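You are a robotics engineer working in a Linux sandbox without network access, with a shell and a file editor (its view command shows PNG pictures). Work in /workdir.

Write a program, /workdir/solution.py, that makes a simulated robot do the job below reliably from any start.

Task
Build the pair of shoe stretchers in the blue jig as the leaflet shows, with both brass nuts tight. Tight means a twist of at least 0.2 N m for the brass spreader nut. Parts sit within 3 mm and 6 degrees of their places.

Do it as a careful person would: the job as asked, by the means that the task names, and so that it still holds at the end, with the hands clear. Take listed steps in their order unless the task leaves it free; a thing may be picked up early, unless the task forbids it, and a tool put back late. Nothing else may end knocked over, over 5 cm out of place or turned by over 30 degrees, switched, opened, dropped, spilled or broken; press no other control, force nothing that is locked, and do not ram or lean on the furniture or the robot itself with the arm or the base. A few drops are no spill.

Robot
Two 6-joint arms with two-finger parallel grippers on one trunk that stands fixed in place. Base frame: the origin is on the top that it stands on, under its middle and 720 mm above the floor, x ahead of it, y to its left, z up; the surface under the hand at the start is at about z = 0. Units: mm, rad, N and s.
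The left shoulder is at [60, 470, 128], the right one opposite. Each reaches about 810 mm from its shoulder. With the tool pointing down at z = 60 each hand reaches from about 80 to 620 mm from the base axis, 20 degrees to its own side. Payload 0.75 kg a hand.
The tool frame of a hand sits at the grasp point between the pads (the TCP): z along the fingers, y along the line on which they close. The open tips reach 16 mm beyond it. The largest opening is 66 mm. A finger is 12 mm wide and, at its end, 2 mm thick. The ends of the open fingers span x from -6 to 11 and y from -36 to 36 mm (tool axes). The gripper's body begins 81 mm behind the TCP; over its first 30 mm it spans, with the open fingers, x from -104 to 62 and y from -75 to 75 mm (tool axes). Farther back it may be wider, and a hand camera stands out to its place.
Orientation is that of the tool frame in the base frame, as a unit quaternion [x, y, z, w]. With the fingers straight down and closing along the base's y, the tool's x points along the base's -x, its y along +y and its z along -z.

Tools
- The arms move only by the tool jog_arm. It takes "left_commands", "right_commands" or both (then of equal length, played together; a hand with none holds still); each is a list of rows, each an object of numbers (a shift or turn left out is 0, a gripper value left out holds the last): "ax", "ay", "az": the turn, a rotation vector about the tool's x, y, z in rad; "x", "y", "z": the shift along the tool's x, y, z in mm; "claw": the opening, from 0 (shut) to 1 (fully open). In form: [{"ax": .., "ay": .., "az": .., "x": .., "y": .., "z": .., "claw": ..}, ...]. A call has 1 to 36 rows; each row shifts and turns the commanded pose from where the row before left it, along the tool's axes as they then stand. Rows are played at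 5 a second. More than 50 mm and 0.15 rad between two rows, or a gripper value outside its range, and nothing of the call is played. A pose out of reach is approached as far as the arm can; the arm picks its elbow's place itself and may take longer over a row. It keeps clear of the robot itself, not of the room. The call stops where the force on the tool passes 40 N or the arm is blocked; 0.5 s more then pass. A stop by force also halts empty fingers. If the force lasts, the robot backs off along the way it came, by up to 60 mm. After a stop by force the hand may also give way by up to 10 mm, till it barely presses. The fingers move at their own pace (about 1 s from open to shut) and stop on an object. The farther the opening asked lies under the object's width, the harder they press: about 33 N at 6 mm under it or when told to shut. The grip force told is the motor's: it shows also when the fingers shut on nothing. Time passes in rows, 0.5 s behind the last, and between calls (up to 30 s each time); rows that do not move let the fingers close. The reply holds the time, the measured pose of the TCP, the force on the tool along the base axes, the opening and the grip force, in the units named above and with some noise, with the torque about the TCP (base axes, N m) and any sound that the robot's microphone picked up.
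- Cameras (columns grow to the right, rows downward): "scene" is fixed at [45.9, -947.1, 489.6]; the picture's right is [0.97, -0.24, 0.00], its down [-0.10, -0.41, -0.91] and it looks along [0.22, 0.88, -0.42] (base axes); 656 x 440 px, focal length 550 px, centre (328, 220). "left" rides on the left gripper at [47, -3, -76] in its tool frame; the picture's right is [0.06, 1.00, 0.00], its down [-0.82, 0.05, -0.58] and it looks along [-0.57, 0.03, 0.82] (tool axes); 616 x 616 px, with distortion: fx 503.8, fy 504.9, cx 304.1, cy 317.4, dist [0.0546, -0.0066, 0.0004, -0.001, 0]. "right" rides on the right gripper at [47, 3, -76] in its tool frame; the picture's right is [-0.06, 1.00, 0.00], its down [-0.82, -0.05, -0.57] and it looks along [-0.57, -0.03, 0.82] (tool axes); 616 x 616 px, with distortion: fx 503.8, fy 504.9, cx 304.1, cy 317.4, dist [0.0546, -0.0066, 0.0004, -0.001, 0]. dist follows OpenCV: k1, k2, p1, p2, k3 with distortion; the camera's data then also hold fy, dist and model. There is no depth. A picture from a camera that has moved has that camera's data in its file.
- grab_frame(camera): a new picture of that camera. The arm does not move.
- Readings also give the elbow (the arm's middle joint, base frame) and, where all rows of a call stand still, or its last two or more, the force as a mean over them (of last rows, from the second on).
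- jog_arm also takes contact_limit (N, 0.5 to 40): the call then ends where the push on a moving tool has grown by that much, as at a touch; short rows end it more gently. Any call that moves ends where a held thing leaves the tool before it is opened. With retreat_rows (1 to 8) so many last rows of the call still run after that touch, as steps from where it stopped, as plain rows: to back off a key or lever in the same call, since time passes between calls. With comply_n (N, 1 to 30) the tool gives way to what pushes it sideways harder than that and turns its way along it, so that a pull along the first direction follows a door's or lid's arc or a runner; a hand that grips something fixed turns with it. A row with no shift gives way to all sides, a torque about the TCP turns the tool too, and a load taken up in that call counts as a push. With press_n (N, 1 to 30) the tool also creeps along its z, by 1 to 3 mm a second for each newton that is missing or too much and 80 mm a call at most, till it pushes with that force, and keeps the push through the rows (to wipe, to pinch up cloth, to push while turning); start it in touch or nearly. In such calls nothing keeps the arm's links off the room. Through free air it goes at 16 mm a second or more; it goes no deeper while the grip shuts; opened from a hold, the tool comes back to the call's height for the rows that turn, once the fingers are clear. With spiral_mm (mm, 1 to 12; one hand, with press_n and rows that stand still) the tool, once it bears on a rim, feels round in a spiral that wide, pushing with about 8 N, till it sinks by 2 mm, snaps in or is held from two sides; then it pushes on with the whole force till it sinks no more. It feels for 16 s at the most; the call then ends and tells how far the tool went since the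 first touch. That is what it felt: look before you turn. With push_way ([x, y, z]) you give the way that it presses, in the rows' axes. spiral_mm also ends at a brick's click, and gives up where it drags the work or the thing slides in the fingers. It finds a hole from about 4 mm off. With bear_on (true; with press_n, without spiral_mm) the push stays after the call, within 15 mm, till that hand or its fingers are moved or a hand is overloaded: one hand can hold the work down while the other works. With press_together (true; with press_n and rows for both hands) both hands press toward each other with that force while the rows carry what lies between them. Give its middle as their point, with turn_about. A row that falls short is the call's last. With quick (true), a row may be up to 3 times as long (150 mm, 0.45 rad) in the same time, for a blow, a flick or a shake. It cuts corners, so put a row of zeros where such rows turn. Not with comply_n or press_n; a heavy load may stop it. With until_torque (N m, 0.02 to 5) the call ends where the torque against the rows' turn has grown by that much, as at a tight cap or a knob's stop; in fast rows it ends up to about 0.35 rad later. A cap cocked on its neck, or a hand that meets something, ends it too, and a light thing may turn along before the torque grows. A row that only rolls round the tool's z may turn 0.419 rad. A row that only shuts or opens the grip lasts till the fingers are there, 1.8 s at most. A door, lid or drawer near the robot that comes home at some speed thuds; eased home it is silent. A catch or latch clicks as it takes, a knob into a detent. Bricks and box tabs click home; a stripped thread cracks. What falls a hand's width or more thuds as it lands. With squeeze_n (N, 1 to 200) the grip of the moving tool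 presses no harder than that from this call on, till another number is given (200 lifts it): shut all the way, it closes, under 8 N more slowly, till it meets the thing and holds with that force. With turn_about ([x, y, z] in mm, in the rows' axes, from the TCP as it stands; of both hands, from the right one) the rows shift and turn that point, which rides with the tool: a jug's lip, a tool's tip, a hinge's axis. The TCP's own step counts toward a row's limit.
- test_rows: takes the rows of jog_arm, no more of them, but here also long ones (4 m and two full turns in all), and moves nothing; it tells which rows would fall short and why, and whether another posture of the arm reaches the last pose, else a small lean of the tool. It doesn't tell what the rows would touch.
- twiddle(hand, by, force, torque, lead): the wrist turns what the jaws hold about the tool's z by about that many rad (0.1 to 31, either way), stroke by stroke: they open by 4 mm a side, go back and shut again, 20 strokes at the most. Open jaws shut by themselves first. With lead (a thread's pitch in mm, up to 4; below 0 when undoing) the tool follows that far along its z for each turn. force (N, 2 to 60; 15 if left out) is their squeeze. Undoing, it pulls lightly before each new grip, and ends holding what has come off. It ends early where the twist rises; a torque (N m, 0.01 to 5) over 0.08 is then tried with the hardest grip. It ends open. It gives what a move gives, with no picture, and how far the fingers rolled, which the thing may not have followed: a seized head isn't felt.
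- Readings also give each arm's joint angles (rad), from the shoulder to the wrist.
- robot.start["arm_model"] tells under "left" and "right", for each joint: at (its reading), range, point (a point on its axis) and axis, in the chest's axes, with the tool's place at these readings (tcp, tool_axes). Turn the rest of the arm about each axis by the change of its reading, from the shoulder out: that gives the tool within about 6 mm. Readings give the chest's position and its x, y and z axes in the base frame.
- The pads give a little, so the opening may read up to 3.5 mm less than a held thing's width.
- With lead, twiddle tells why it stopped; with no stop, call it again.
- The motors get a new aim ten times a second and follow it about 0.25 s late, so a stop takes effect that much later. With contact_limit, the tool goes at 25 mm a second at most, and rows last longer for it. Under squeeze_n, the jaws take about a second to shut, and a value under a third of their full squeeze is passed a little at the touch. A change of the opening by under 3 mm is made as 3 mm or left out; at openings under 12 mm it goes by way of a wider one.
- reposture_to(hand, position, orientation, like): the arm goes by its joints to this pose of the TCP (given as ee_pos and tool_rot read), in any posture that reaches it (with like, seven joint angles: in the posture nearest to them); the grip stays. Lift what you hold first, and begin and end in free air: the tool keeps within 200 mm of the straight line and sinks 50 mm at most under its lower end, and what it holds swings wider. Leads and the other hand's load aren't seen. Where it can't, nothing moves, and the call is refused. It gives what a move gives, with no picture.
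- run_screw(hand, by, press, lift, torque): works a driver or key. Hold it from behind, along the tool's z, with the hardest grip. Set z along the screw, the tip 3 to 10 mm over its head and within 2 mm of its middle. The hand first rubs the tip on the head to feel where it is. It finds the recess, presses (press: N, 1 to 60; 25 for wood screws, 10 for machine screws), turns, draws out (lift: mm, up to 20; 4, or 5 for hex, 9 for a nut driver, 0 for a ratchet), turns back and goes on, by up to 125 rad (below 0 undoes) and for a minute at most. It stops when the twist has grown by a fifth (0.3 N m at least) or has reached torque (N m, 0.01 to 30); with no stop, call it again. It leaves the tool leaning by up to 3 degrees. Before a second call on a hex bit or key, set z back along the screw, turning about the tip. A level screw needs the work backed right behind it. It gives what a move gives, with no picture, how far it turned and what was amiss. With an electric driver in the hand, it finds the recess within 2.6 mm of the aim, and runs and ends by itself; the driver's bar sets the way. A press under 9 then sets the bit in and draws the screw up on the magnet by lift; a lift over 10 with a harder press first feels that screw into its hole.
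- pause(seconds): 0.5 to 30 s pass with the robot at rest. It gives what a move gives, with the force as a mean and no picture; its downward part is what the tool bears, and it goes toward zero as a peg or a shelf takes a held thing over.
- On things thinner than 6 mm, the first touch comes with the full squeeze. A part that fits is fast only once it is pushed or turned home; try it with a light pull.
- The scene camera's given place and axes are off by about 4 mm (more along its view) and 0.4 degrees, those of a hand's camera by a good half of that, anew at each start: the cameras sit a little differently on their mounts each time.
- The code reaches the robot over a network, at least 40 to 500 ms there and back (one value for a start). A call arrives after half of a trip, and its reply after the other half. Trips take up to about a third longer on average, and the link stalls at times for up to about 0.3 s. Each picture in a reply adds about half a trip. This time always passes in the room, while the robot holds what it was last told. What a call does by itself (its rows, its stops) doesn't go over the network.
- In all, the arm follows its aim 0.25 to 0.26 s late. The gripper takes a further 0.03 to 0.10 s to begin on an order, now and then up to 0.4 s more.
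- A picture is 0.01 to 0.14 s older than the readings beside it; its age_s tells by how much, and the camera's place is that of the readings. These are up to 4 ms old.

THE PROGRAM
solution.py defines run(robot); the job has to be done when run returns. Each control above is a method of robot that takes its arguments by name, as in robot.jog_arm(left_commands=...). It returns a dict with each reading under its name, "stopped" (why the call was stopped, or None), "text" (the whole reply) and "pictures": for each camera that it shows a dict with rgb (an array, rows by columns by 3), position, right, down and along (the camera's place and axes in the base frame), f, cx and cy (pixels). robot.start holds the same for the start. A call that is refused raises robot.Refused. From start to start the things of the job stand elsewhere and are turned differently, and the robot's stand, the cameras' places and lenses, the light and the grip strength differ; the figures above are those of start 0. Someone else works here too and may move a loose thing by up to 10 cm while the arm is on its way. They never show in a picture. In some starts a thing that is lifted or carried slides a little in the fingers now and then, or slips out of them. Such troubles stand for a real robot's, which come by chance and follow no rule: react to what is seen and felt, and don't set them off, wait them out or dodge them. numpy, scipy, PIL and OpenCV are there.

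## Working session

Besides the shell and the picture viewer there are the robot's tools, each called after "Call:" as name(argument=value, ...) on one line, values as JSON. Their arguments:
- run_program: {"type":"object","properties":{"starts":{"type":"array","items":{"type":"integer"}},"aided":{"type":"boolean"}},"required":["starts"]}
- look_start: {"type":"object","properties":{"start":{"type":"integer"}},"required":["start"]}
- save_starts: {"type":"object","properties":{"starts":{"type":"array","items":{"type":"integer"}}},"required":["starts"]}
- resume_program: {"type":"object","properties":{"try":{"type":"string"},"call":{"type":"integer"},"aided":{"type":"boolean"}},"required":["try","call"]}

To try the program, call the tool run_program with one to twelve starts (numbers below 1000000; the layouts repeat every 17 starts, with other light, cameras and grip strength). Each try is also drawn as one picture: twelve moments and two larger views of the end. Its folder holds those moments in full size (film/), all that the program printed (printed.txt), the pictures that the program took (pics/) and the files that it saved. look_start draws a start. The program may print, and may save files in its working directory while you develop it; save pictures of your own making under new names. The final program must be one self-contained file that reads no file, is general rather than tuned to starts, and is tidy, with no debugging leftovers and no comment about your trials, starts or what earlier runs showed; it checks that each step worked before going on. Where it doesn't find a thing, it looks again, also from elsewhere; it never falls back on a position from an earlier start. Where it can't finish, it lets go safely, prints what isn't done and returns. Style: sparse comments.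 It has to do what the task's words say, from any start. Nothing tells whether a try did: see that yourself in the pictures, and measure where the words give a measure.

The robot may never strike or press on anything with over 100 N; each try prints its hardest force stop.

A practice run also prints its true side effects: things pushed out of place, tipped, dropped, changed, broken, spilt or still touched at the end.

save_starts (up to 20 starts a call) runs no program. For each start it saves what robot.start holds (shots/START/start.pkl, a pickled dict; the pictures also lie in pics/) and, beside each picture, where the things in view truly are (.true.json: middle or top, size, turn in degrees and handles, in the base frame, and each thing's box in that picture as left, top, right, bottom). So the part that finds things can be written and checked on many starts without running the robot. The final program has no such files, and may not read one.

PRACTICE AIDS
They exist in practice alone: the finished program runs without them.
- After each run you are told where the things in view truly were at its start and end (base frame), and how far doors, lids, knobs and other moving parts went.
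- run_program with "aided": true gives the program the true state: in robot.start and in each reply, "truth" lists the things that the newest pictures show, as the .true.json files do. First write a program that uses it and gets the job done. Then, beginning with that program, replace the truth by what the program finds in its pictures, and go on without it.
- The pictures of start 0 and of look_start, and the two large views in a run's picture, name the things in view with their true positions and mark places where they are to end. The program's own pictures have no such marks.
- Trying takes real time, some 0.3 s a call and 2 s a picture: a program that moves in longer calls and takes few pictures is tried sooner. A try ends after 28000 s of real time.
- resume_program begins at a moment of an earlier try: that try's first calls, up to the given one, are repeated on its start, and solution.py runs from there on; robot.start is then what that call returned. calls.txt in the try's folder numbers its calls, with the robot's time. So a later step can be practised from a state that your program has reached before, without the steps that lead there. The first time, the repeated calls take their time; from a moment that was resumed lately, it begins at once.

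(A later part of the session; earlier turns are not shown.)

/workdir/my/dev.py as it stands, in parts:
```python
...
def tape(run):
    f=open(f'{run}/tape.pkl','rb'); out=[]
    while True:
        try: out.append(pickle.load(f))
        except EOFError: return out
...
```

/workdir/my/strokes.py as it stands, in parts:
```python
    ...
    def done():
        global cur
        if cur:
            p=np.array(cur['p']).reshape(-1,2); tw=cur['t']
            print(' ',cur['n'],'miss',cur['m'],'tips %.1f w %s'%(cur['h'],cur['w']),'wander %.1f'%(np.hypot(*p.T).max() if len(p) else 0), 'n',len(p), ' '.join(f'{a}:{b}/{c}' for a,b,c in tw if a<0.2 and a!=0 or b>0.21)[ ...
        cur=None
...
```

```bash
cd /workdir/my; sed -n 270,560p src/h_job.py; cat devrun.py off.py t31.py
```

```text
        arm.settle(make(height * up) @ target, up, TIPS, 1.2)
        if arm.lower(target, up) > 5.5:
            raise Trouble(f'the fingers do not get round the {part.kind.name}')
        LOG('at grip', apply(arm.tool(), TIPS) - apply(target, TIPS))
        arm.grip(0)
        LOG('gripped', arm.opening, move.width)
        if not -5 < arm.opening - move.width < 2.5:
            raise Trouble(f'the grip on the {part.kind.name} has failed')
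        self.parts.remove(part)
        self.failures.pop()
        place, part.pose = self.unsure.pop(), inv(arm.tool()) @ slack @ part.pose
        part.pose[1, 3] -= (part.pose @ move.grip)[1, 3]
        arm.load, arm.width, part.looks, part.misses = part, move.width, 0, 0
        on_jig = ground(place) == JIG_TOP
        arm.glide(shift(z=max(part.kind.entry + 8, 26) if on_jig else 26) @ arm.tool(arm.aim), 5)
        if on_jig:
            self.unsure.append(place)
        self.look_at_load(arm, 0.4)

    def release(self, arm, move, pose):
        """Let go, draw back and take a picture of the part."""
        part = arm.load
        arm.relax()
        part.pose, arm.load = pose, None
        self.parts.append(part)
        self.unsure.append(part.place)
        arm.grip(move.after)
        arm.withdraw()
        arm.grip(MAX_OPENING)
        return self.snap(arm)

    def put_down(self, arm, move):
        part = arm.load
        self.failures.append(move.pose @ inv(part.pose))
        self.travel(arm, arm.solve(shift(z=30) @ move.pose @ inv(part.pose))[0])
        view, steady = self.look_at_load(arm)
        if steady or part.misses >= 5:
            target = arm.tool(view.q) @ inv(view.tool) @ move.pose @ inv(part.pose)
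            arm.settle(shift(z=9) @ target, Z, apply(part.pose, part.shape.middle[None]), 2, tries=2)
            arm.lower(shift(z=-1) @ target)
            LOG('put', arm.tool()[:3, 3] - target[:3, 3])
            pose, score = self.refit(part, [self.release(arm, move, move.pose)], LEVEL)
            LOG('rests', round(score, 2), apart(part.kind, pose, part.pose))
            if score > part.kind.fair:
                part.pose = pose
                self.unsure.pop()
        self.failures.pop()

    def line_up(self, arm, station, move):
        """Hold the part just over its seat. Gives the tool's pose with the part home, or None if the part has slid."""
        part, kind = arm.load, arm.load.kind.base
        twin, hover = inv(self.goal(kind, station)) @ move.pose, kind.entry + 4
        marks = np.array([hole for hole, _, _ in kind.shape.holes[1::2]]
                         or ([(10, 0, 0), (196, 0, 0)] if kind is SPINE else [apply(inv(twin), np.zeros(3))]), float)
        dither = shift(*self.random.normal(0, 0.4 * min(max(part.misses - 1, 0), 2), 2))
        self.travel(arm, arm.solve(shift(z=hover + 22) @ move.pose @ inv(part.pose))[0])
        for attempt in range(4):
            view, steady = self.look_at_load(arm)
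            if not steady:
                return None
            if kind is not SPINE and not (kind is NUT and attempt):
                self.track_spine(station, view, 0.7 / (attempt + 1))
            goal = dither @ self.goal(kind, station) @ twin
            miss = apply(view.tool @ part.pose, marks) - apply(shift(z=hover) @ goal, marks)
            target = arm.tool(view.q) @ inv(view.tool) @ goal @ inv(part.pose)
            LOG('miss', miss.ravel(), 'slack', arm.tool(view.q)[:3, 3] - view.tool[:3, 3])
            if attempt == 3 or attempt and norm(miss[:, :2]).max() < 0.9 and np.ptp(miss[:, 2]) < 2:
                return target
            arm.settle(shift(z=hover) @ target, Z, apply(part.pose, marks), 0.7)

    def insert(self, arm, station, move):
        part, kind = arm.load, arm.load.kind.base
        target = self.line_up(arm, station, move)
        if target is None:
            return
        entered = max(kind.entry - 7, -2)
        height = arm.lower(shift(z=entered) @ target) + entered
        LOG('down', arm.tool()[:3, 3] - target[:3, 3])
        if height > kind.entry - (1.3 if kind is SPINE else 2.5):
            part.misses += 1
            LOG('BLOCKED')
            if part.misses == 5:
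                self.unsure.append(move.pose[:3, 3])
            return arm.glide(shift(z=kind.entry + 26) @ target, 5)
        if kind not in (SPINE, NUT):
            arm.lower(shift(z=-0.5) @ target)
            LOG('home', arm.tool()[:3, 3] - target[:3, 3])
        view = self.release(arm, move, shift(z=LEAD_IN * (kind is NUT)) @ move.pose)
        (pose, score), (free, better) = (self.refit(part, [view], prior) for prior in (SEATED, ON_PINS))
        LOG('SET', kind.name, station, round(score, 2), round(better, 2), log6(inv(part.pose) @ pose)[:3], log6(inv(part.pose) @ free) * [1, 1, 1, 57, 57, 57])
        if score > max(FAIR, better - 0.05) and not part.kind.riders:
            part.pose = pose
            if sits(part, self.support(kind, station)):
                part.station = station
                if kind is not SPINE:
                    self.unsure.pop()

    # the nut

    def find_nut(self, arm, nut):
        """Measure a nut on its stud. Gives the tool's pose with the fingertips level with the nut's middle."""
        view, expected = self.snap(arm), self.rise(nut, nut.station)
        self.track_spine(nut.station, view, 0.6)
        nut.pose = shift(z=expected) @ self.goal(NUT, nut.station)
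        nut.pose, score = self.refit(nut, [view], ON_STUD, (6, 4, 3))
        LOG('nut', round(score, 2), round(expected, 1), (nut.pose - self.goal(NUT, nut.station))[:3, 3])
        if score < NUT.fair - 0.05 or self.rise(nut, nut.station) > expected + 2.4:
            raise Trouble('the nut is not where it should be')
        place = apply(arm.tool(view.q) @ inv(view.tool), nut.place)
        return make(place + FINGERTIP * Z, arm.tool(arm.aim)[:3, :3])

    def straddle(self, arm, nut):
        """Close the fingers on a nut. Tells whether their tips are clear of the wedge."""
        target, spare = self.find_nut(arm, nut), max(self.rise(nut, nut.station) - PITCH, 0)
        arm.grip(ROUND_NUT)
        for tolerance in (1.3, 1.6, 1.9, 2.2, 2.6):
            arm.settle(shift(z=12) @ target, Z, np.zeros((1, 3)), 1.1, 5, 3)
            arm.creep(target, 2.4)
            miss = (arm.tool() - target)[:3, 3]
            LOG('round nut', miss)
            if norm(miss[:2]) < tolerance and -1.8 - spare < miss[2] < 2.6:
                break
        else:
            raise Trouble('the hand does not come to rest round the nut')
        arm.grip(0)
        LOG('straddle', (arm.tool() - target)[:3, 3], arm.over(target) + 6 + self.rise(nut, nut.station), arm.opening)
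        if arm.opening < 22.5:
            raise Trouble('the grip on the nut has failed')
        return arm.opening < 27.5 and arm.over(target) > -2.8 - spare

    def stroke(self, arm, nut, idle):
        """Turn the nut as far as the wrist goes or till it stops the fingers. Gives the twist that stopped them, or 0."""
        arm.glide(shift(z=-PITCH) @ arm.tool(arm.aim), gain=0)
        start, narrowest, twists = arm.tool()[:2, 3], arm.opening, []
        while arm.room_to_roll(1) > 0.05 and arm.opening > 22.5 and norm(arm.tool()[:2, 3] - start) < 3.5:
            firm = len(twists) < 2 or max(twists) > 0.15 or twists[-1] > 0.09
            step = min(0.1 if firm else 0.4, arm.room_to_roll(1))
            arm.roll(step)
            nut.pose = shift(z=-np.clip(self.rise(nut, nut.station), 0, PITCH * step / (2 * np.pi))) @ nut.pose
            twists.append(arm.twist - idle)
            narrowest, high = min(narrowest, arm.opening), sum(twist > SNUG for twist in twists)
            LOG('twist', round(step, 2), round(twists[-1], 2), 0, arm.opening, (arm.tool()[:2, 3] - start).round(1))
            if twists[-1] > TIGHT or high > 4 or high and arm.opening > narrowest + 0.45:
                return max(twists)
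        return 0

    def tighten(self, nut):
        """Run a nut down its stud, stroke by stroke, till a fresh grip also finds it tight."""
        arm, idle, stops = self.arms[nut.station < 0], [], []
        q = arm.solve(make(nut.place + 55 * Z) @ turn(Z, degrees(0, 350, 10)) @ DOWN)[0]
        self.unsure.append(nut.place)
        self.use(arm)
        self.travel(arm, q[np.abs(q[:, 5] - arm.side * ROLL_LIMIT).argmin()], MAX_OPENING)
        for strokes in range(18):
            arm.roll(-arm.room_to_roll(-1) - 0.1, MAX_OPENING)
            arm.roll(0.1)
            idle.append(arm.twist)
            if self.straddle(arm, nut):
                stop = self.stroke(arm, nut, np.median(idle + [0.09]))
                stops = stops + [stop] if stop else []
            arm.relax()
            arm.grip(ROUND_NUT)
            arm.withdraw(36, gain=0)
            nut.tight = len(stops) > 1 and max(stops) > TIGHT - 0.02 or len(stops) > 3
            if nut.tight:
                LOG('NUT', strokes, self.rise(nut, nut.station), stops, idle)
                return
        raise Trouble('the nut does not get tight')

    # the order of work

    def choose(self, parts, goals, station, holder=None):
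        """The part that is easiest to take to the goals, and its first move. Tight grips are the last resort."""
        for least_gap in (1.2, -1, -4):
            options = []
            for part in parts:
                try:
                    move = plan(self, part, goals, holder, least_gap)
                    on_jig = ground(part.place) == JIG_TOP
                    options.append((move.cost - station * part.place[1] / 100 - 20 * on_jig, part, move))
                except Trouble as trouble:
                    LOG(trouble, least_gap)
            if options:
                return min(options, key=lambda option: option[0])[1:]
        if not holder:
            self.unsure += [part.place for part in parts]
        raise Trouble(f'no grip takes the {parts[0].kind.name} to its place')

    def advance(self, kind, station):
        self.lump()
        obstacles, goals = self.obstacles(kind, station), self.goal(kind, station) @ kind.twins
        for arm in self.arms:
            if arm.load:
                wanted = arm.load.kind.base is kind and not obstacles and not self.seated(kind, station)
                move = self.choose([arm.load], goals if wanted else None, station, arm)[1]
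                return self.insert(arm, station, move) if move.final else self.put_down(arm, move)
        loose = [part for part in self.parts if part.kind.base is kind and not part.station]
        if not loose and not self.seated(kind, station):
            return self.search()
        if obstacles:
            wanted = [part.kind.base for part in obstacles] == [kind]
            return self.pick(*self.choose(obstacles, goals if wanted else None, station))
        if self.seated(kind, station):
            return self.tighten(self.seated(kind, station))
        self.pick(*self.choose(loose, goals, station))

    def recover(self):
        """Get the hands clear after a step has gone wrong, and note where to look."""
        for arm in self.arms:
            arm.call('pause', seconds=0.5)
            dropped = arm.dropped
            if dropped:
                self.unsure.append(np.r_[apply(arm.tool() @ arm.load.pose, arm.load.shape.middle)[:2], JIG_TOP])
                arm.load = None
            if dropped or self.clearance(arm.tool(), arm.opening, arm.load) < 12:
                arm.relax()
                if not arm.load and arm.opening > 5:
                    arm.grip(arm.opening + 8)
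                arm.withdraw(45)
            if arm.load:
                arm.load.misses += 1

    def step(self):
        """Do the next thing that is needed. Tells whether there was one."""
        strangers = [arm for arm in self.arms if not arm.calibrated]
        if strangers:
            self.learn_arm(strangers[0])
        elif not self.searches:
            self.furnish()
            self.search()
        elif self.unsure and not any(arm.load for arm in self.arms):
            place = self.unsure[-1]
            self.unsure = [other for other in self.unsure if norm(other - place) > 45]
            self.examine(place)
        elif self.undone():
            self.inspected = False
            self.advance(*self.undone()[0])
        elif not self.inspected:
            self.inspected, self.unsure = True, [np.array([-20, y, 45]) for y in (-STATION, STATION)]
        else:
            return False
        return True

    def work(self):
        """Go on till all is done, or till many steps in a row have brought it no further."""
        shaken, left, idle = False, len(STEPS), 0
        while idle < 45 and self.searches < 8:
            try:
                if shaken:
                    shaken = False
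                    self.recover()
                elif not self.step():
                    return
            except (Trouble, np.linalg.LinAlgError) as trouble:
                LOG('TROUBLE', trouble)
                shaken, idle = True, idle + 1
            left, idle = min(left, len(self.undone())), 0 if len(self.undone()) < left else idle + 1

    def let_go(self, arm):
        """Set down what a hand holds, on a free spot or else right where it is."""
        try:
            arm.load.misses = 5
            self.put_down(arm, self.choose([arm.load], None, 0, arm)[1])
        except Trouble:
            load, arm.load = arm.load, None
            if load:
                arm.lower(shift(z=-hover(load.shape, arm.tool() @ load.pose)) @ arm.tool(arm.aim))
            arm.grip(MAX_OPENING)
            arm.withdraw()

    def finish(self):
        """Take the hands clear, and tell what is not done."""
        for arm in self.arms:
            with contextlib.suppress(Trouble):
                if arm.load:
                    self.let_go(arm)
            with contextlib.suppress(Trouble):
                self.park(arm)
        for kind, station in self.undone():
            state = 'tight' if self.seated(kind, station) else 'in place'
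            print(f'Not done: the {kind.name} of the {"left" if station > 0 else "right"} stretcher is not {state}.')
        LOG('DONE', [(kind.name, station) for kind, station in self.undone()])


def run(robot):
    job = Job(robot)
    try:
        job.work()
    finally:
        job.finish()
import sys; sys.path.insert(0,'/workdir/my')
from dev import *
import sol
from sol import *
LIMIT=dict(t=1500,trouble=4)
import copyreg
def kind_by(n): return [k for k in KINDS if k.name==n][0]
def mkpart(k,d):
    p=Part(k,None); p.__dict__.update(d); return p
copyreg.pickle(Kind,lambda k:(laden_spine,(k.riders,)) if k.riders else (kind_by,(k.name,)))
copyreg.pickle(Part,lambda p:(mkpart,(p.kind,{k:v for k,v in p.__dict__.items() if k not in('kind','shape')})))
def save(job):
    os.makedirs('ck',exist_ok=True); r=job.arms[0].robot; f=[a.first for a in job.arms]; jr=job.__dict__.pop('robot',None)
    for a in job.arms: a.robot=None; a.first={**a.first,'rgb':None}; a.mat_tones=[np.vstack(a.mat_tones)[::3]] if len(a.mat_tones)>10**9 else a.mat_tones
    pickle.dump(job,open(f"ck/{STATE['n']}.pkl",'wb'))
    for a,x in zip(job.arms,f): a.robot=r; a.first=x
    if jr: job.robot=jr
def restore(path,robot):
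    job=pickle.load(open(path,'rb')); job.robot=robot
    for a in job.arms: a.robot=robot; a.first['rgb']=np.zeros((616,616,3),np.uint8)
    return job
def stop(why):
    LIMIT['over']=True; Job.finish=lambda self:None; raise End(why)
def hook():
    adv=Job.advance
    def a2(self,kind,station):
        save(self); log('--',kind.name,station); return adv(self,kind,station)
    Job.advance=a2
    n=[0]
    def lg(*a):
        log(*a)
        if LIMIT.get('over'): return
        if a[0] in('TROUBLE','BLOCKED'):
            n[0]+=1
            if n[0]>=LIMIT['trouble']: stop('too many troubles')
        if STATE['time']>LIMIT['t']: stop('time')
    sol.LOG=lg
    os.makedirs('ov',exist_ok=True)
    snap=Cell.snap
    def s2(self,arm):
        flush(); v=snap(self,arm); last[:]=[self,v,STATE['pic'],[]]
        return v
    last=[]
    def flush():
        if last and last[3]:
            im=draw(last[1],last[3][-3:]); cv2.imwrite(f'ov/{last[2]}.jpg',im)
        last[:]=[]
    rf=sol.refine
    def r2(kind,pose,views,*a,**k):
        out=rf(kind,pose,views,*a,**k)
        if last and len(views)==1 and views[0] is last[1]:
            last[3][:]=[i for i in last[3] if i[0] is not kind.shape]+[(kind.shape,out[0])]
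        return out
    sol.refine=r2; Cell.snap=s2
    return flush
def run(robot,**limit):
    LIMIT.update(limit)
    robot=Recorder(robot) if not isinstance(robot,Player) else robot
    flush=hook()
    try: sol.run(robot)
    except End as e: log('END',e); print('END',e)
    except Exception: log(traceback.format_exc()); print(traceback.format_exc()[-600:])
    flush(); log('cpu',time.process_time())
# offline helpers
from dev import *
import sol, devrun, glob
from sol import *
def load(run,call):
    ck=max(int(os.path.basename(p)[:-4]) for p in glob.glob(f'/workdir/runs/{run}/ck/*.pkl') if int(os.path.basename(p)[:-4])<=call)
    return devrun.restore(f'/workdir/runs/{run}/ck/{ck}.pkl',None)
_t={}
def getview(job,run,pic,cal=True):
    t=_t.setdefault(run,None) or tape(f'/workdir/runs/{run}'); _t[run]=t
    last=None
    for n,k,d in t:
        if d.get('pictures'):
            for c,p in d['pictures'].items():
                if p['rgb']==pic:
                    arm=job.arms[c=='right']; arm.read(last)
                    v=View(arm,{**p,'rgb':cv2.imread(f'/workdir/runs/{run}/tp/{pic}.png')[:,:,::-1].copy()})
                    if cal: calibrate(v,job.blockers()+([(arm.load.shape,v.tool@arm.load.pose)] if arm.load else []))
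                    return v
        else: last=d
def zoom(view,items,box=None,k=3,resid=True):
    im=cv2.resize(view.image[:,:,::-1],None,fx=k,fy=k,interpolation=cv2.INTER_CUBIC)
    for (sh,T),c in zip(items,((0,255,0),(0,0,255),(255,255,0),(255,0,255))*5):
        for p in view.outline(sh,T,step=2.5)[1]: cv2.circle(im,tuple(int(round(v*k+(k-1)/2)) for v in p),1,c,-1)
    im=im[::-1,::-1]
    if box: im=im[box[1]*k:box[3]*k,box[0]*k:box[2]*k]
    return np.ascontiguousarray(im)
def upgrade(job):
    for k,v in dict(failures=[],counted=12,searches=1,unsure=[],inspected=False).items(): job.__dict__.setdefault(k,v)
    for a in job.arms: a.__dict__.setdefault('width',0)
    for p in job.parts+[a.load for a in job.arms if a.load]:
        for k,v in dict(looks=0,misses=0,tight=False).items(): p.__dict__.setdefault(k,v)
    return job
import sys,re,time
from off import *
np.set_printoptions(precision=2,suppress=True,linewidth=200)
for run in sys.argv[1:]:
    print('==',run); last=None;k=0
    for l in open(f'/workdir/runs/{run}/log.txt'):
        m=re.match(r'\[(\d+) p(\d+) .*?\] nut 0',l)
        if not m: continue
        call,pic=int(m[1]),int(m[2]); job=load(run,call); v=getview(job,run,pic); st=v.arm.side
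        if st!=last: k=0; last=st; rise=5.6; base=job.seated(SPINE,st).pose
        sp,nut=job.seated(SPINE,st),job.seated(NUT,st)
        riders=[p for p in job.parts if p.station==st and p.kind not in (SPINE,NUT)]
        kind=laden_spine(tuple(k for k in KINDS if any(p.kind is k for p in riders)))
        bl=[(p.shape,p.pose) for p in job.others(sp) if p not in riders]
        t=time.time(); v.cover(bl,job.furniture); P,sc=refine(kind,base,[v],bl,SEATED,(6,4,3)); t=time.time()-t
        base=in_pocket(base@exp6(log6(inv(base)@P)*0.6),st)
        stud=apply(P,np.array([170,0,57.]))
        nut.pose=shift(z=rise)@base@NUT.seat
        out=[]
        for pr in (stiffness(1.5,1.5,0.01,.005,.005,.1),stiffness(3,3,3,.005,.005,.1)):
            Q,s=job.refit(nut,[v],pr,(8,5,3,2.5)); out+=[round(s,2),(Q[:3,3]-[*stud[:2],67.3])]
        print(call,'%.1fs'%t,round(sc,2),stud[:2],'yaw %.2f'%(heading(P)*57),'count %.1f'%rise,*out)
        rise=max(rise-0.875,0)
```

```bash
cd /workdir/my; cat dev.py ed.py build.sh seg.sh; ls /workdir/runs | tail -20; df -h /workdir | tail -1
```

```text
# development wrapper: logs every call, keeps replies for offline replay
import os, sys, time, pickle, traceback
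os.environ.setdefault('OPENBLAS_NUM_THREADS','1')
import numpy as np, cv2
np.set_printoptions(precision=2,suppress=True,linewidth=200)
LOGFILE='log.txt'
STATE=dict(n=0,pic=-1,time=0)
def log(*a):
    with open(LOGFILE,'a') as f: print(f"[{STATE['n']} p{STATE['pic']} t{STATE['time']:.0f}]",*a,file=f)
class Recorder:
    def __init__(s,robot):
        s.robot=robot; s.start=robot.start; s.Refused=robot.Refused; s.f=open('tape.pkl','wb'); os.makedirs('tp',exist_ok=True)
    def __getattr__(s,name):
        def call(**kw):
            r=getattr(s.robot,name)(**kw); STATE['n']+=1; STATE['time']=r.get('time',STATE['time'])
            d=dict(r)
            if d.get('pictures'):
                d['pictures']={}
                for k,p in r['pictures'].items():
                    STATE['pic']+=1; cv2.imwrite(f"tp/{STATE['pic']}.png",p['rgb'][:,:,::-1],[cv2.IMWRITE_PNG_COMPRESSION,1]); d['pictures'][k]={**p,'rgb':STATE['pic']}
            pickle.dump((name,kw,d),s.f); s.f.flush()
            if r.get('stopped'): log('STOPPED',name,r['stopped'])
            return r
        return call
class End(BaseException): pass
def tape(run):
    f=open(f'{run}/tape.pkl','rb'); out=[]
    while True:
        try: out.append(pickle.load(f))
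        except EOFError: return out
class Player:
    class Refused(Exception): pass
    def __init__(s,run,until=10**9): s.run=run; s.t=tape(run)[:until]; s.i=0; s.start={}; STATE.update(n=0,pic=-1,time=0)
    def __getattr__(s,name):
        def call(**kw):
            if s.i>=len(s.t): raise End('tape ended')
            n,k,d=s.t[s.i]; s.i+=1
            if n!=name or set(k)!=set(kw): raise End(f'diverged at {s.i}: {n} {list(k)} vs {name} {list(kw)}')
            d=dict(d); STATE['n']+=1; STATE['time']=d.get('time',STATE['time'])
            if d.get('pictures'):
                d['pictures']={c:{**p,'rgb':cv2.imread(f"{s.run}/tp/{p['rgb']}.png")[:,:,::-1].copy()} for c,p in d['pictures'].items()}; STATE['pic']+=1
            return d
        return call
def draw(view,items=(),mask=True):
    im=view.image[:,:,::-1].copy()
    if mask: im[cv2.morphologyEx(view.free.astype(np.uint8),cv2.MORPH_GRADIENT,np.ones((2,2),np.uint8))>0]=(255,0,255)
    for sh,T in items:
        for p in view.outline(sh,T,step=3)[1]: cv2.circle(im,tuple(int(round(v)) for v in p),0,(0,255,0),-1)
    return np.ascontiguousarray(im[::-1,::-1])
def grid(ims,cols,path,size=None):
    ims=[cv2.resize(i,(size,size),interpolation=cv2.INTER_AREA) if size else i for i in ims]
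    while len(ims)%cols: ims.append(np.zeros_like(ims[0]))
    cv2.imwrite(path,np.vstack([np.hstack(ims[i:i+cols]) for i in range(0,len(ims),cols)]))
import glob
def sub(old,new,count=1):
    hits=[p for p in sorted(glob.glob('/workdir/my/src/*.py')) if old in open(p).read()]
    assert len(hits)==1, (hits,old[:80])
    s=open(hits[0]).read(); assert count==0 or s.count(old)==count,(s.count(old),old[:80]); open(hits[0],'w').write(s.replace(old,new))
def between(a,b,new):
    hits=[p for p in sorted(glob.glob('/workdir/my/src/*.py')) if a in open(p).read()]
    assert len(hits)==1,(hits,a)
    s=open(hits[0]).read(); assert s.count(a)==1,a; i=s.index(a); j=s.index(b,i+len(a)) if b else len(s); open(hits[0],'w').write(s[:i]+new+s[j:])
#!/bin/bash
cd /workdir/my; cat src/[a-z]_*.py > sol.py
#!/bin/bash
# seg.sh run from to [exclude]
grep -E "^\[" /workdir/runs/$1/log.txt | awk -F'[][ ]' -v a=$2 -v b=$3 '$2>=a && $2<=b' | grep -Ev "\] (${4:-cedar|steel|black|brass|arrived})" | sed 's/  */ /g; s/np.float64//g; s/\[ /[/g; s/ \]/]/g; s/(the readings.*//' | cut -c1-${W:-150}
016_start8
017_start8
018_start0
018_start10
018_start3
018_start5
018_start6
018_start7
019_start0
019_start12
019_start14
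019_start4
019_start6
019_start7
020_start10
020_start13
020_start14
020_start3
020_start4
020_start5
/dev/vda        252G  6.8G   75G   9% /
```

```bash
cd /workdir/my
python3 - <<'E'
from dev import *
t=tape('/workdir/runs/020_start3')
for n,k,d in t:
    if n=='grab_frame':
        print(d.keys()); print(d['text'][:600]); print({k:v for k,v in list(d['pictures'].values())[0].items()}); break
E
cat t24.py; cat strokes.py
```

```text
dict_keys(['stopped', 'text', 'taken', 'pictures'])
taken
{'position': array([232.8,  74.2, 350.5]), 'right': array([-0.05,  1.  ,  0.02]), 'down': array([0.82, 0.03, 0.57]), 'along': array([ 0.57,  0.05, -0.82]), 'f': 503.8, 'cx': 304.1, 'cy': 317.4, 'fy': 504.9, 'dist': array([ 0.05, -0.01,  0.  , -0.  ,  0.  ]), 'model': 'radial', 'age_s': 0.031, 'rgb': 0}
import sys,re,numpy as np
from sol import *
def arrivals(run):
    out=[]
    for l in open(f'/workdir/runs/{run}/log.txt'):
        m=re.match(r'\[(\d+) .*?\] arrived (\w+) (\S+) \[(.*?)\] (\[.*?\]) (\[.*?\]) (\[.*?\])',l)
        if m: out.append(dict(n=int(m[1]),arm=m[2],gain=float(m[3]),q=np.array(eval(m[5])),d=np.array(eval(m[6])),run=np.array(eval(m[7]))))
        m=re.match(r'\[(\d+) .*?\] STOPPED.*\((\w+) hand\): (.{30})',l)
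        if m: out.append(dict(n=int(m[1]),arm=m[2],stop=m[3]))
    return out
if __name__=='__main__':
  run,arm=sys.argv[1:3]; side=1 if arm=='left' else -1
  for a in arrivals(run):
    if a['arm']!=arm: continue
    if 'stop' in a: print(a['n'],'STOP',a['stop']); continue
    if a['gain']<0.9 or (np.abs(a['run'][1:3])<0.03).any(): continue
    q=a['q']; c=q+a['d']-np.sign(a['run'])*PLAY+DROOP*np.sin(q[1]+0.2)
    P,C=forward(q,side),forward(c,side); w=lambda T:T[:3,3]-HAND*T[:3,2]
    print(a['n'],'q3 %.2f'%q[2],'wrist cmd-got',(w(C)-w(P)).round(1),'reach %.1f'%(norm(w(C))-norm(w(P))),(1000*(c-q)).round().astype(int))
import sys,re,numpy as np
for run in sys.argv[1:]:
    cur=None; print('==',run)
    def done():
        global cur
        if cur:
            p=np.array(cur['p']).reshape(-1,2); tw=cur['t']
            print(' ',cur['n'],'miss',cur['m'],'tips %.1f w %s'%(cur['h'],cur['w']),'wander %.1f'%(np.hypot(*p.T).max() if len(p) else 0), 'n',len(p), ' '.join(f'{a}:{b}/{c}' for a,b,c in tw if a<0.2 and a!=0 or b>0.21)[:150])
        cur=None
    for l in open(f'/workdir/runs/{run}/log.txt'):
        m=re.match(r'\[(\d+) .*?\] straddle \[(.*?)\] (\S+) (\S+)',l)
        if m: done(); cur=dict(n=m[1],m=np.array(m[2].split(),float).round(1),h=float(m[3]),w=m[4],p=[],t=[])
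        m=re.match(r'\[(\d+) .*?\] twist (\S+) (\S+) (\S+) (\S+) \[(.*?)\]',l)
        if m and cur: cur['p'].append(np.array(m[6].split(),float)); cur['t'].append((float(m[2]),float(m[3]),m[5]))
        if 'NUT' in l or 'TROUBLE' in l: done(); print(l.strip()[:90])
```

```bash
cd /workdir/my; python3 strokes.py 020_start3 020_start10 020_start14 020_start4 020_start5 020_start13 2>&1 | cut -c1-260 | head -80
```

```text
== 020_start3
[213 p76 t434] TROUBLE the right arm was stopped on its way
[281 p92 t561] TROUBLE the right arm is held up by something
[284 p92 t565] TROUBLE the right arm is held up by something
[287 p92 t569] TROUBLE the right arm is held up by something
[290 p92 t574] TROUBLE the right arm is held up by something
[293 p92 t578] TROUBLE the right arm is held up by something
  472 miss [-0.2 -0.4  0.1] tips 13.8 w 24.4 wander 1.4 n 16 0.1:0.01/24.4 0.1:0.03/24.2 0.1:0.02/23.9
  501 miss [-0.2 -0.   0. ] tips 14.0 w 24.8 wander 1.4 n 16 0.1:0.08/24.8 0.1:0.04/24.8 0.1:0.06/24.8
  533 miss [-0.5  0.7 -0.8] tips 12.7 w 24.8 wander 0.2 n 16 0.1:0.01/24.8 0.1:0.07/24.8 0.1:0.06/24.6
  563 miss [-0.6  1.1 -1.9] tips 10.7 w 23.7 wander 0.4 n 16 0.1:0.06/23.7 0.1:0.02/23.7 0.1:0.06/23.7
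  593 miss [-0.4  1.  -1.7] tips 10.0 w 24.6 wander 0.4 n 16 0.1:0.04/24.6 0.1:0.01/24.6 0.1:0.03/24.6
  625 miss [-0.3 -0.2  0.2] tips 10.9 w 24.8 wander 2.0 n 16 0.1:0.02/24.8 0.1:0.05/24.8 0.1:0.05/24.8
  661 miss [-0.5  0.   1. ] tips 10.9 w 24.4 wander 2.0 n 17 0.1:0.03/23.9 0.1:0.05/23.9 0.1:0.23/23.7 0.1:0.31/23.7 0.1:0.38/23.9
  691 miss [-0.5 -0.   1. ] tips 10.1 w 24.6 wander 4.1 n 5 0.1:0.16/23.9 0.1:0.22/23.7 0.1:0.27/23.7 0.1:0.21/23.9 0.1:-0.02/22.5
  710 miss [-0.1 -0.4  0.9] tips 9.9 w 24.6 wander 1.3 n 3 0.1:0.14/23.7 0.1:0.27/23.7 0.1:0.35/23.9
  730 miss [-0.4  0.9 -1.2] tips 7.7 w 24.6 wander 0.6 n 3 0.1:0.04/24.2 0.1:0.21/23.9 0.1:0.4/23.9
[737 p141 t1201] NUT 9 2.852557280500065 [np.float64(0.3486428208472254), np.float64(0.396
  775 miss [0.7 0.6 0.7] tips 12.7 w 24.8 wander 1.8 n 16 0.1:0.07/24.8 0.1:0.05/24.8 0.1:0.03/24.8
  807 miss [-0.5 -0.6  0.9] tips 12.9 w 24.6 wander 1.3 n 16 0.1:0.04/24.6 0.1:0.03/24.6 0.1:0.07/23.9
  836 miss [-0.4  0.2 -2.6] tips 8.9 w 24.2 wander 1.1 n 16 0.1:0.02/24.2 0.1:-0.01/24.2 0.1:0.04/23.9
  866 miss [-0.2  0.1  1.7] tips 12.2 w 24.6 wander 1.0 n 16 0.1:0.02/24.6 0.1:0.08/24.6 0.1:0.04/24.6
  898 miss [-0.5  0.1  1. ] tips 10.8 w 24.8 wander 0.5 n 16 0.1:0.01/24.8 0.1:0.03/24.8 0.1:0.01/24.6
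  927 miss [-0.2 -0.6  1.4] tips 10.0 w 23.7 wander 0.9 n 16 0.1:0.03/23.7 0.1:0.04/23.7 0.1:0.04/23.7
  961 miss [-0.3 -0.  -0.3] tips 7.3 w 24.4 wander 1.7 n 16 0.1:-0.02/24.2 0.1:0.0/24.2 0.1:0.29/23.9 0.1:0.37/23.9
  990 miss [0.9 0.  1.5] tips 8.8 w 23.9 wander 0.9 n 2 0.1:0.24/23.7 0.1:0.42/23.9
[996 p157 t1512] NUT 7 1.2947788005298406 [np.float64(0.3708614623507386), np.float64(0.41
== 020_start10
[306 p98 t687] TROUBLE the right arm was stopped on its way
  513 miss [-0.   1.6 -0.3] tips 13.7 w 24.7 wander 1.7 n 16 0.1:0.05/24.7 0.1:0.07/24.7 0.1:0.05/24.7
  548 miss [0.4 0.6 1.6] tips 15.1 w 23.9 wander 0.3 n 16 0.1:0.05/23.9 0.1:0.05/23.9 0.1:0.05/23.9
  576 miss [-0.2  1.4  0.5] tips 13.2 w 24.3 wander 1.6 n 16 0.1:0.03/24.3 0.1:0.04/24.3 0.1:0.01/24.3
  606 miss [0.2 0.6 1.4] tips 13.6 w 24.7 wander 0.5 n 16 0.1:0.06/24.7 0.1:0.05/24.7 0.1:0.02/24.7
  636 miss [ 0.1 -0.2  0.2] tips 11.5 w 24.3 wander 2.2 n 16 0.1:0.03/24.3 0.1:0.01/24.3 0.1:0.01/23.9
  665 miss [0.2 0.3 1.6] tips 12.4 w 24.3 wander 1.1 n 16 0.1:0.05/24.3 0.1:0.03/24.3 0.1:0.03/23.9
  696 miss [0.2 0.5 1.4] tips 11.2 w 24.7 wander 0.9 n 15 0.1:0.06/24.7 0.1:0.07/24.7 0.1:0.08/24.7 0.4:0.31/24.7
  724 miss [ 0.3 -0.4  1.4] tips 10.3 w 24.3 wander 0.1 n 1 0.1:0.38/24.3
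[729 p155 t1424] NUT 7 2.863108794128621 [np.float64(0.31062054614324536), np.float64(0.37
  868 miss [0.4 0.1 1. ] tips 13.1 w 25.1 wander 1.0 n 16 0.1:0.01/25.1 0.1:0.02/25.1 0.1:0.03/25.1
  898 miss [-1.  -0.9 -3.3] tips 9.4 w 24.3 wander 1.2 n 16 0.1:0.06/24.3 0.1:0.06/24.3 0.1:0.01/23.9
  928 miss [ 1.   0.1 -0.8] tips 10.4 w 23.9 wander 2.0 n 16 0.1:0.04/23.9 0.1:0.06/23.9 0.1:0.01/23.9
  957 miss [ 0.6  0.2 -1.4] tips 9.5 w 24.7 wander 1.7 n 16 0.1:0.0/24.7 0.1:0.03/24.7 0.1:0.04/24.7
  987 miss [-0.2 -0.3  0.8] tips 12.1 w 24.7 wander 1.1 n 16 0.1:0.02/24.7 0.1:0.03/24.7 0.1:0.01/24.7
  1015 miss [-0.  -0.3 -0.2] tips 9.7 w 23.9 wander 1.0 n 16 0.1:0.06/23.9 0.1:0.01/23.9 0.1:0.05/23.9
  1044 miss [-0.8 -0.8 -3.2] tips 4.9 w 24.3 wander 1.7 n 15 0.1:-0.0/24.3 0.1:0.08/24.3 0.4:0.24/24.3 0.1:0.34/24.3
  1073 miss [-0.1 -0.1  1.1] tips 9.1 w 23.9 wander 0.1 n 1 0.1:0.35/23.9
[1078 p214 t1992] NUT 7 1.987541270748423 [np.float64(0.33801336376958535), np.float64(0.3
== 020_start14
  450 miss [ 0.3 -0.1  0.7] tips 14.8 w 24.2 wander 2.1 n 16 0.1:0.04/24.2 0.1:0.02/24.2 0.1:0.03/24.2
  480 miss [-0.5 -0.1  0.7] tips 14.8 w 25.0 wander 1.2 n 16 0.1:0.06/25.0 0.1:-0.01/25.0 0.1:-0.02/25.0
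  508 miss [-0.9  0.5  1.8] tips 14.9 w 25.0 wander 0.4 n 16 0.1:0.02/25.0 0.1:0.06/25.0 0.1:0.01/25.0
  536 miss [-1.2  1.  -0.1] tips 12.6 w 24.2 wander 0.4 n 16 0.1:0.03/24.2 0.1:0.03/24.2 0.1:0.01/23.8
  572 miss [-0.7 -0.4  2.2] tips 13.9 w 23.8 wander 1.7 n 16 0.1:0.03/23.8 0.1:0.01/23.8 0.1:0.01/23.8
  602 miss [-0.6 -0.2 -1.5] tips 9.2 w 24.6 wander 2.3 n 16 0.1:0.03/24.2 0.1:0.04/24.2 0.1:0.07/24.2
  632 miss [-0.3  0.3  0.3] tips 9.9 w 25.0 wander 4.3 n 22 0.1:0.01/25.0 0.1:0.03/25.0 0.1:0.18/25.0 0.1:0.13/25.0 0.1:-0.01/24.2 0.1:0.08/24.2 0.1:0.12/24.2 0.1:0.25/24.2 0.1:0.27/24.2 0.1:-0.01/23.8 0.1:0.1/
[661 p141 t1046] TROUBLE the nut is not where it should be
[673 p145 t1065] TROUBLE the nut is not where it should be
[686 p149 t1089] TROUBLE the nut is not where it should be
[699 p153 t1113] TROUBLE the nut is not where it should be
[712 p157 t1137] TROUBLE the nut is not where it should be
  731 miss [-0.2  0.2  1.8] tips 10.5 w 24.2 wander 4.0 n 6 0.1:0.1/24.2 0.1:0.24/24.2 0.1:0.21/24.6 0.1:0.19/25.0 0.1:0.0/23.4 0.1:0.1/22.6
[744 p162 t1180] TROUBLE the nut is not where it should be
[752 p165 t1194] TROUBLE no grip takes the right toe half to its place
[760 p168 t1217] TROUBLE no grip takes the right toe half to its place
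[768 p171 t1241] TROUBLE no grip takes the right toe half to its place
== 020_start4
[384 p112 t713] TROUBLE the right arm is held up by something
[387 p112 t716] TROUBLE the right arm cannot go that way
[392 p113 t722] TROUBLE the right arm is held up by something
[395 p113 t725] TROUBLE the right arm cannot go that way
[398 p113 t728] TROUBLE the right arm cannot go that way
[403 p114 t734] TROUBLE the right arm is held up by something
[406 p114 t737] TROUBLE the right arm cannot go that way
[409 p114 t740] TROUBLE the right arm does not reach that far
== 020_start5
  512 miss [-0.9  1.3 -1.3] tips 9.1 w 24.8 wander 2.8 n 16 0.1:0.03/24.8 0.1:0.01/24.8 0.1:0.07/24.8
  542 miss [ 0.  -0.1  2.1] tips 14.0 w 23.8 wander 0.8 n 16 0.1:0.06/23.8 0.1:0.02/23.8 0.1:0.0/23.8
  574 miss [-0.1 -0.6  1.8] tips 14.0 w 24.5 wander 2.1 n 16 0.1:0.06/24.5 0.1:0.02/24.5 0.1:0.06/24.1
  601 miss [-0.   0.8 -1.4] tips 10.5 w 24.8 wander 0.4 n 16 0.1:0.04/24.8 0.1:0.05/24.8 0.1:0.02/24.8
  631 miss [-0.6  0.2 -0.8] tips 10.3 w 24.8 wander 1.5 n 16 0.1:0.06/24.8 0.1:0.03/24.8 0.1:0.07/23.8
```

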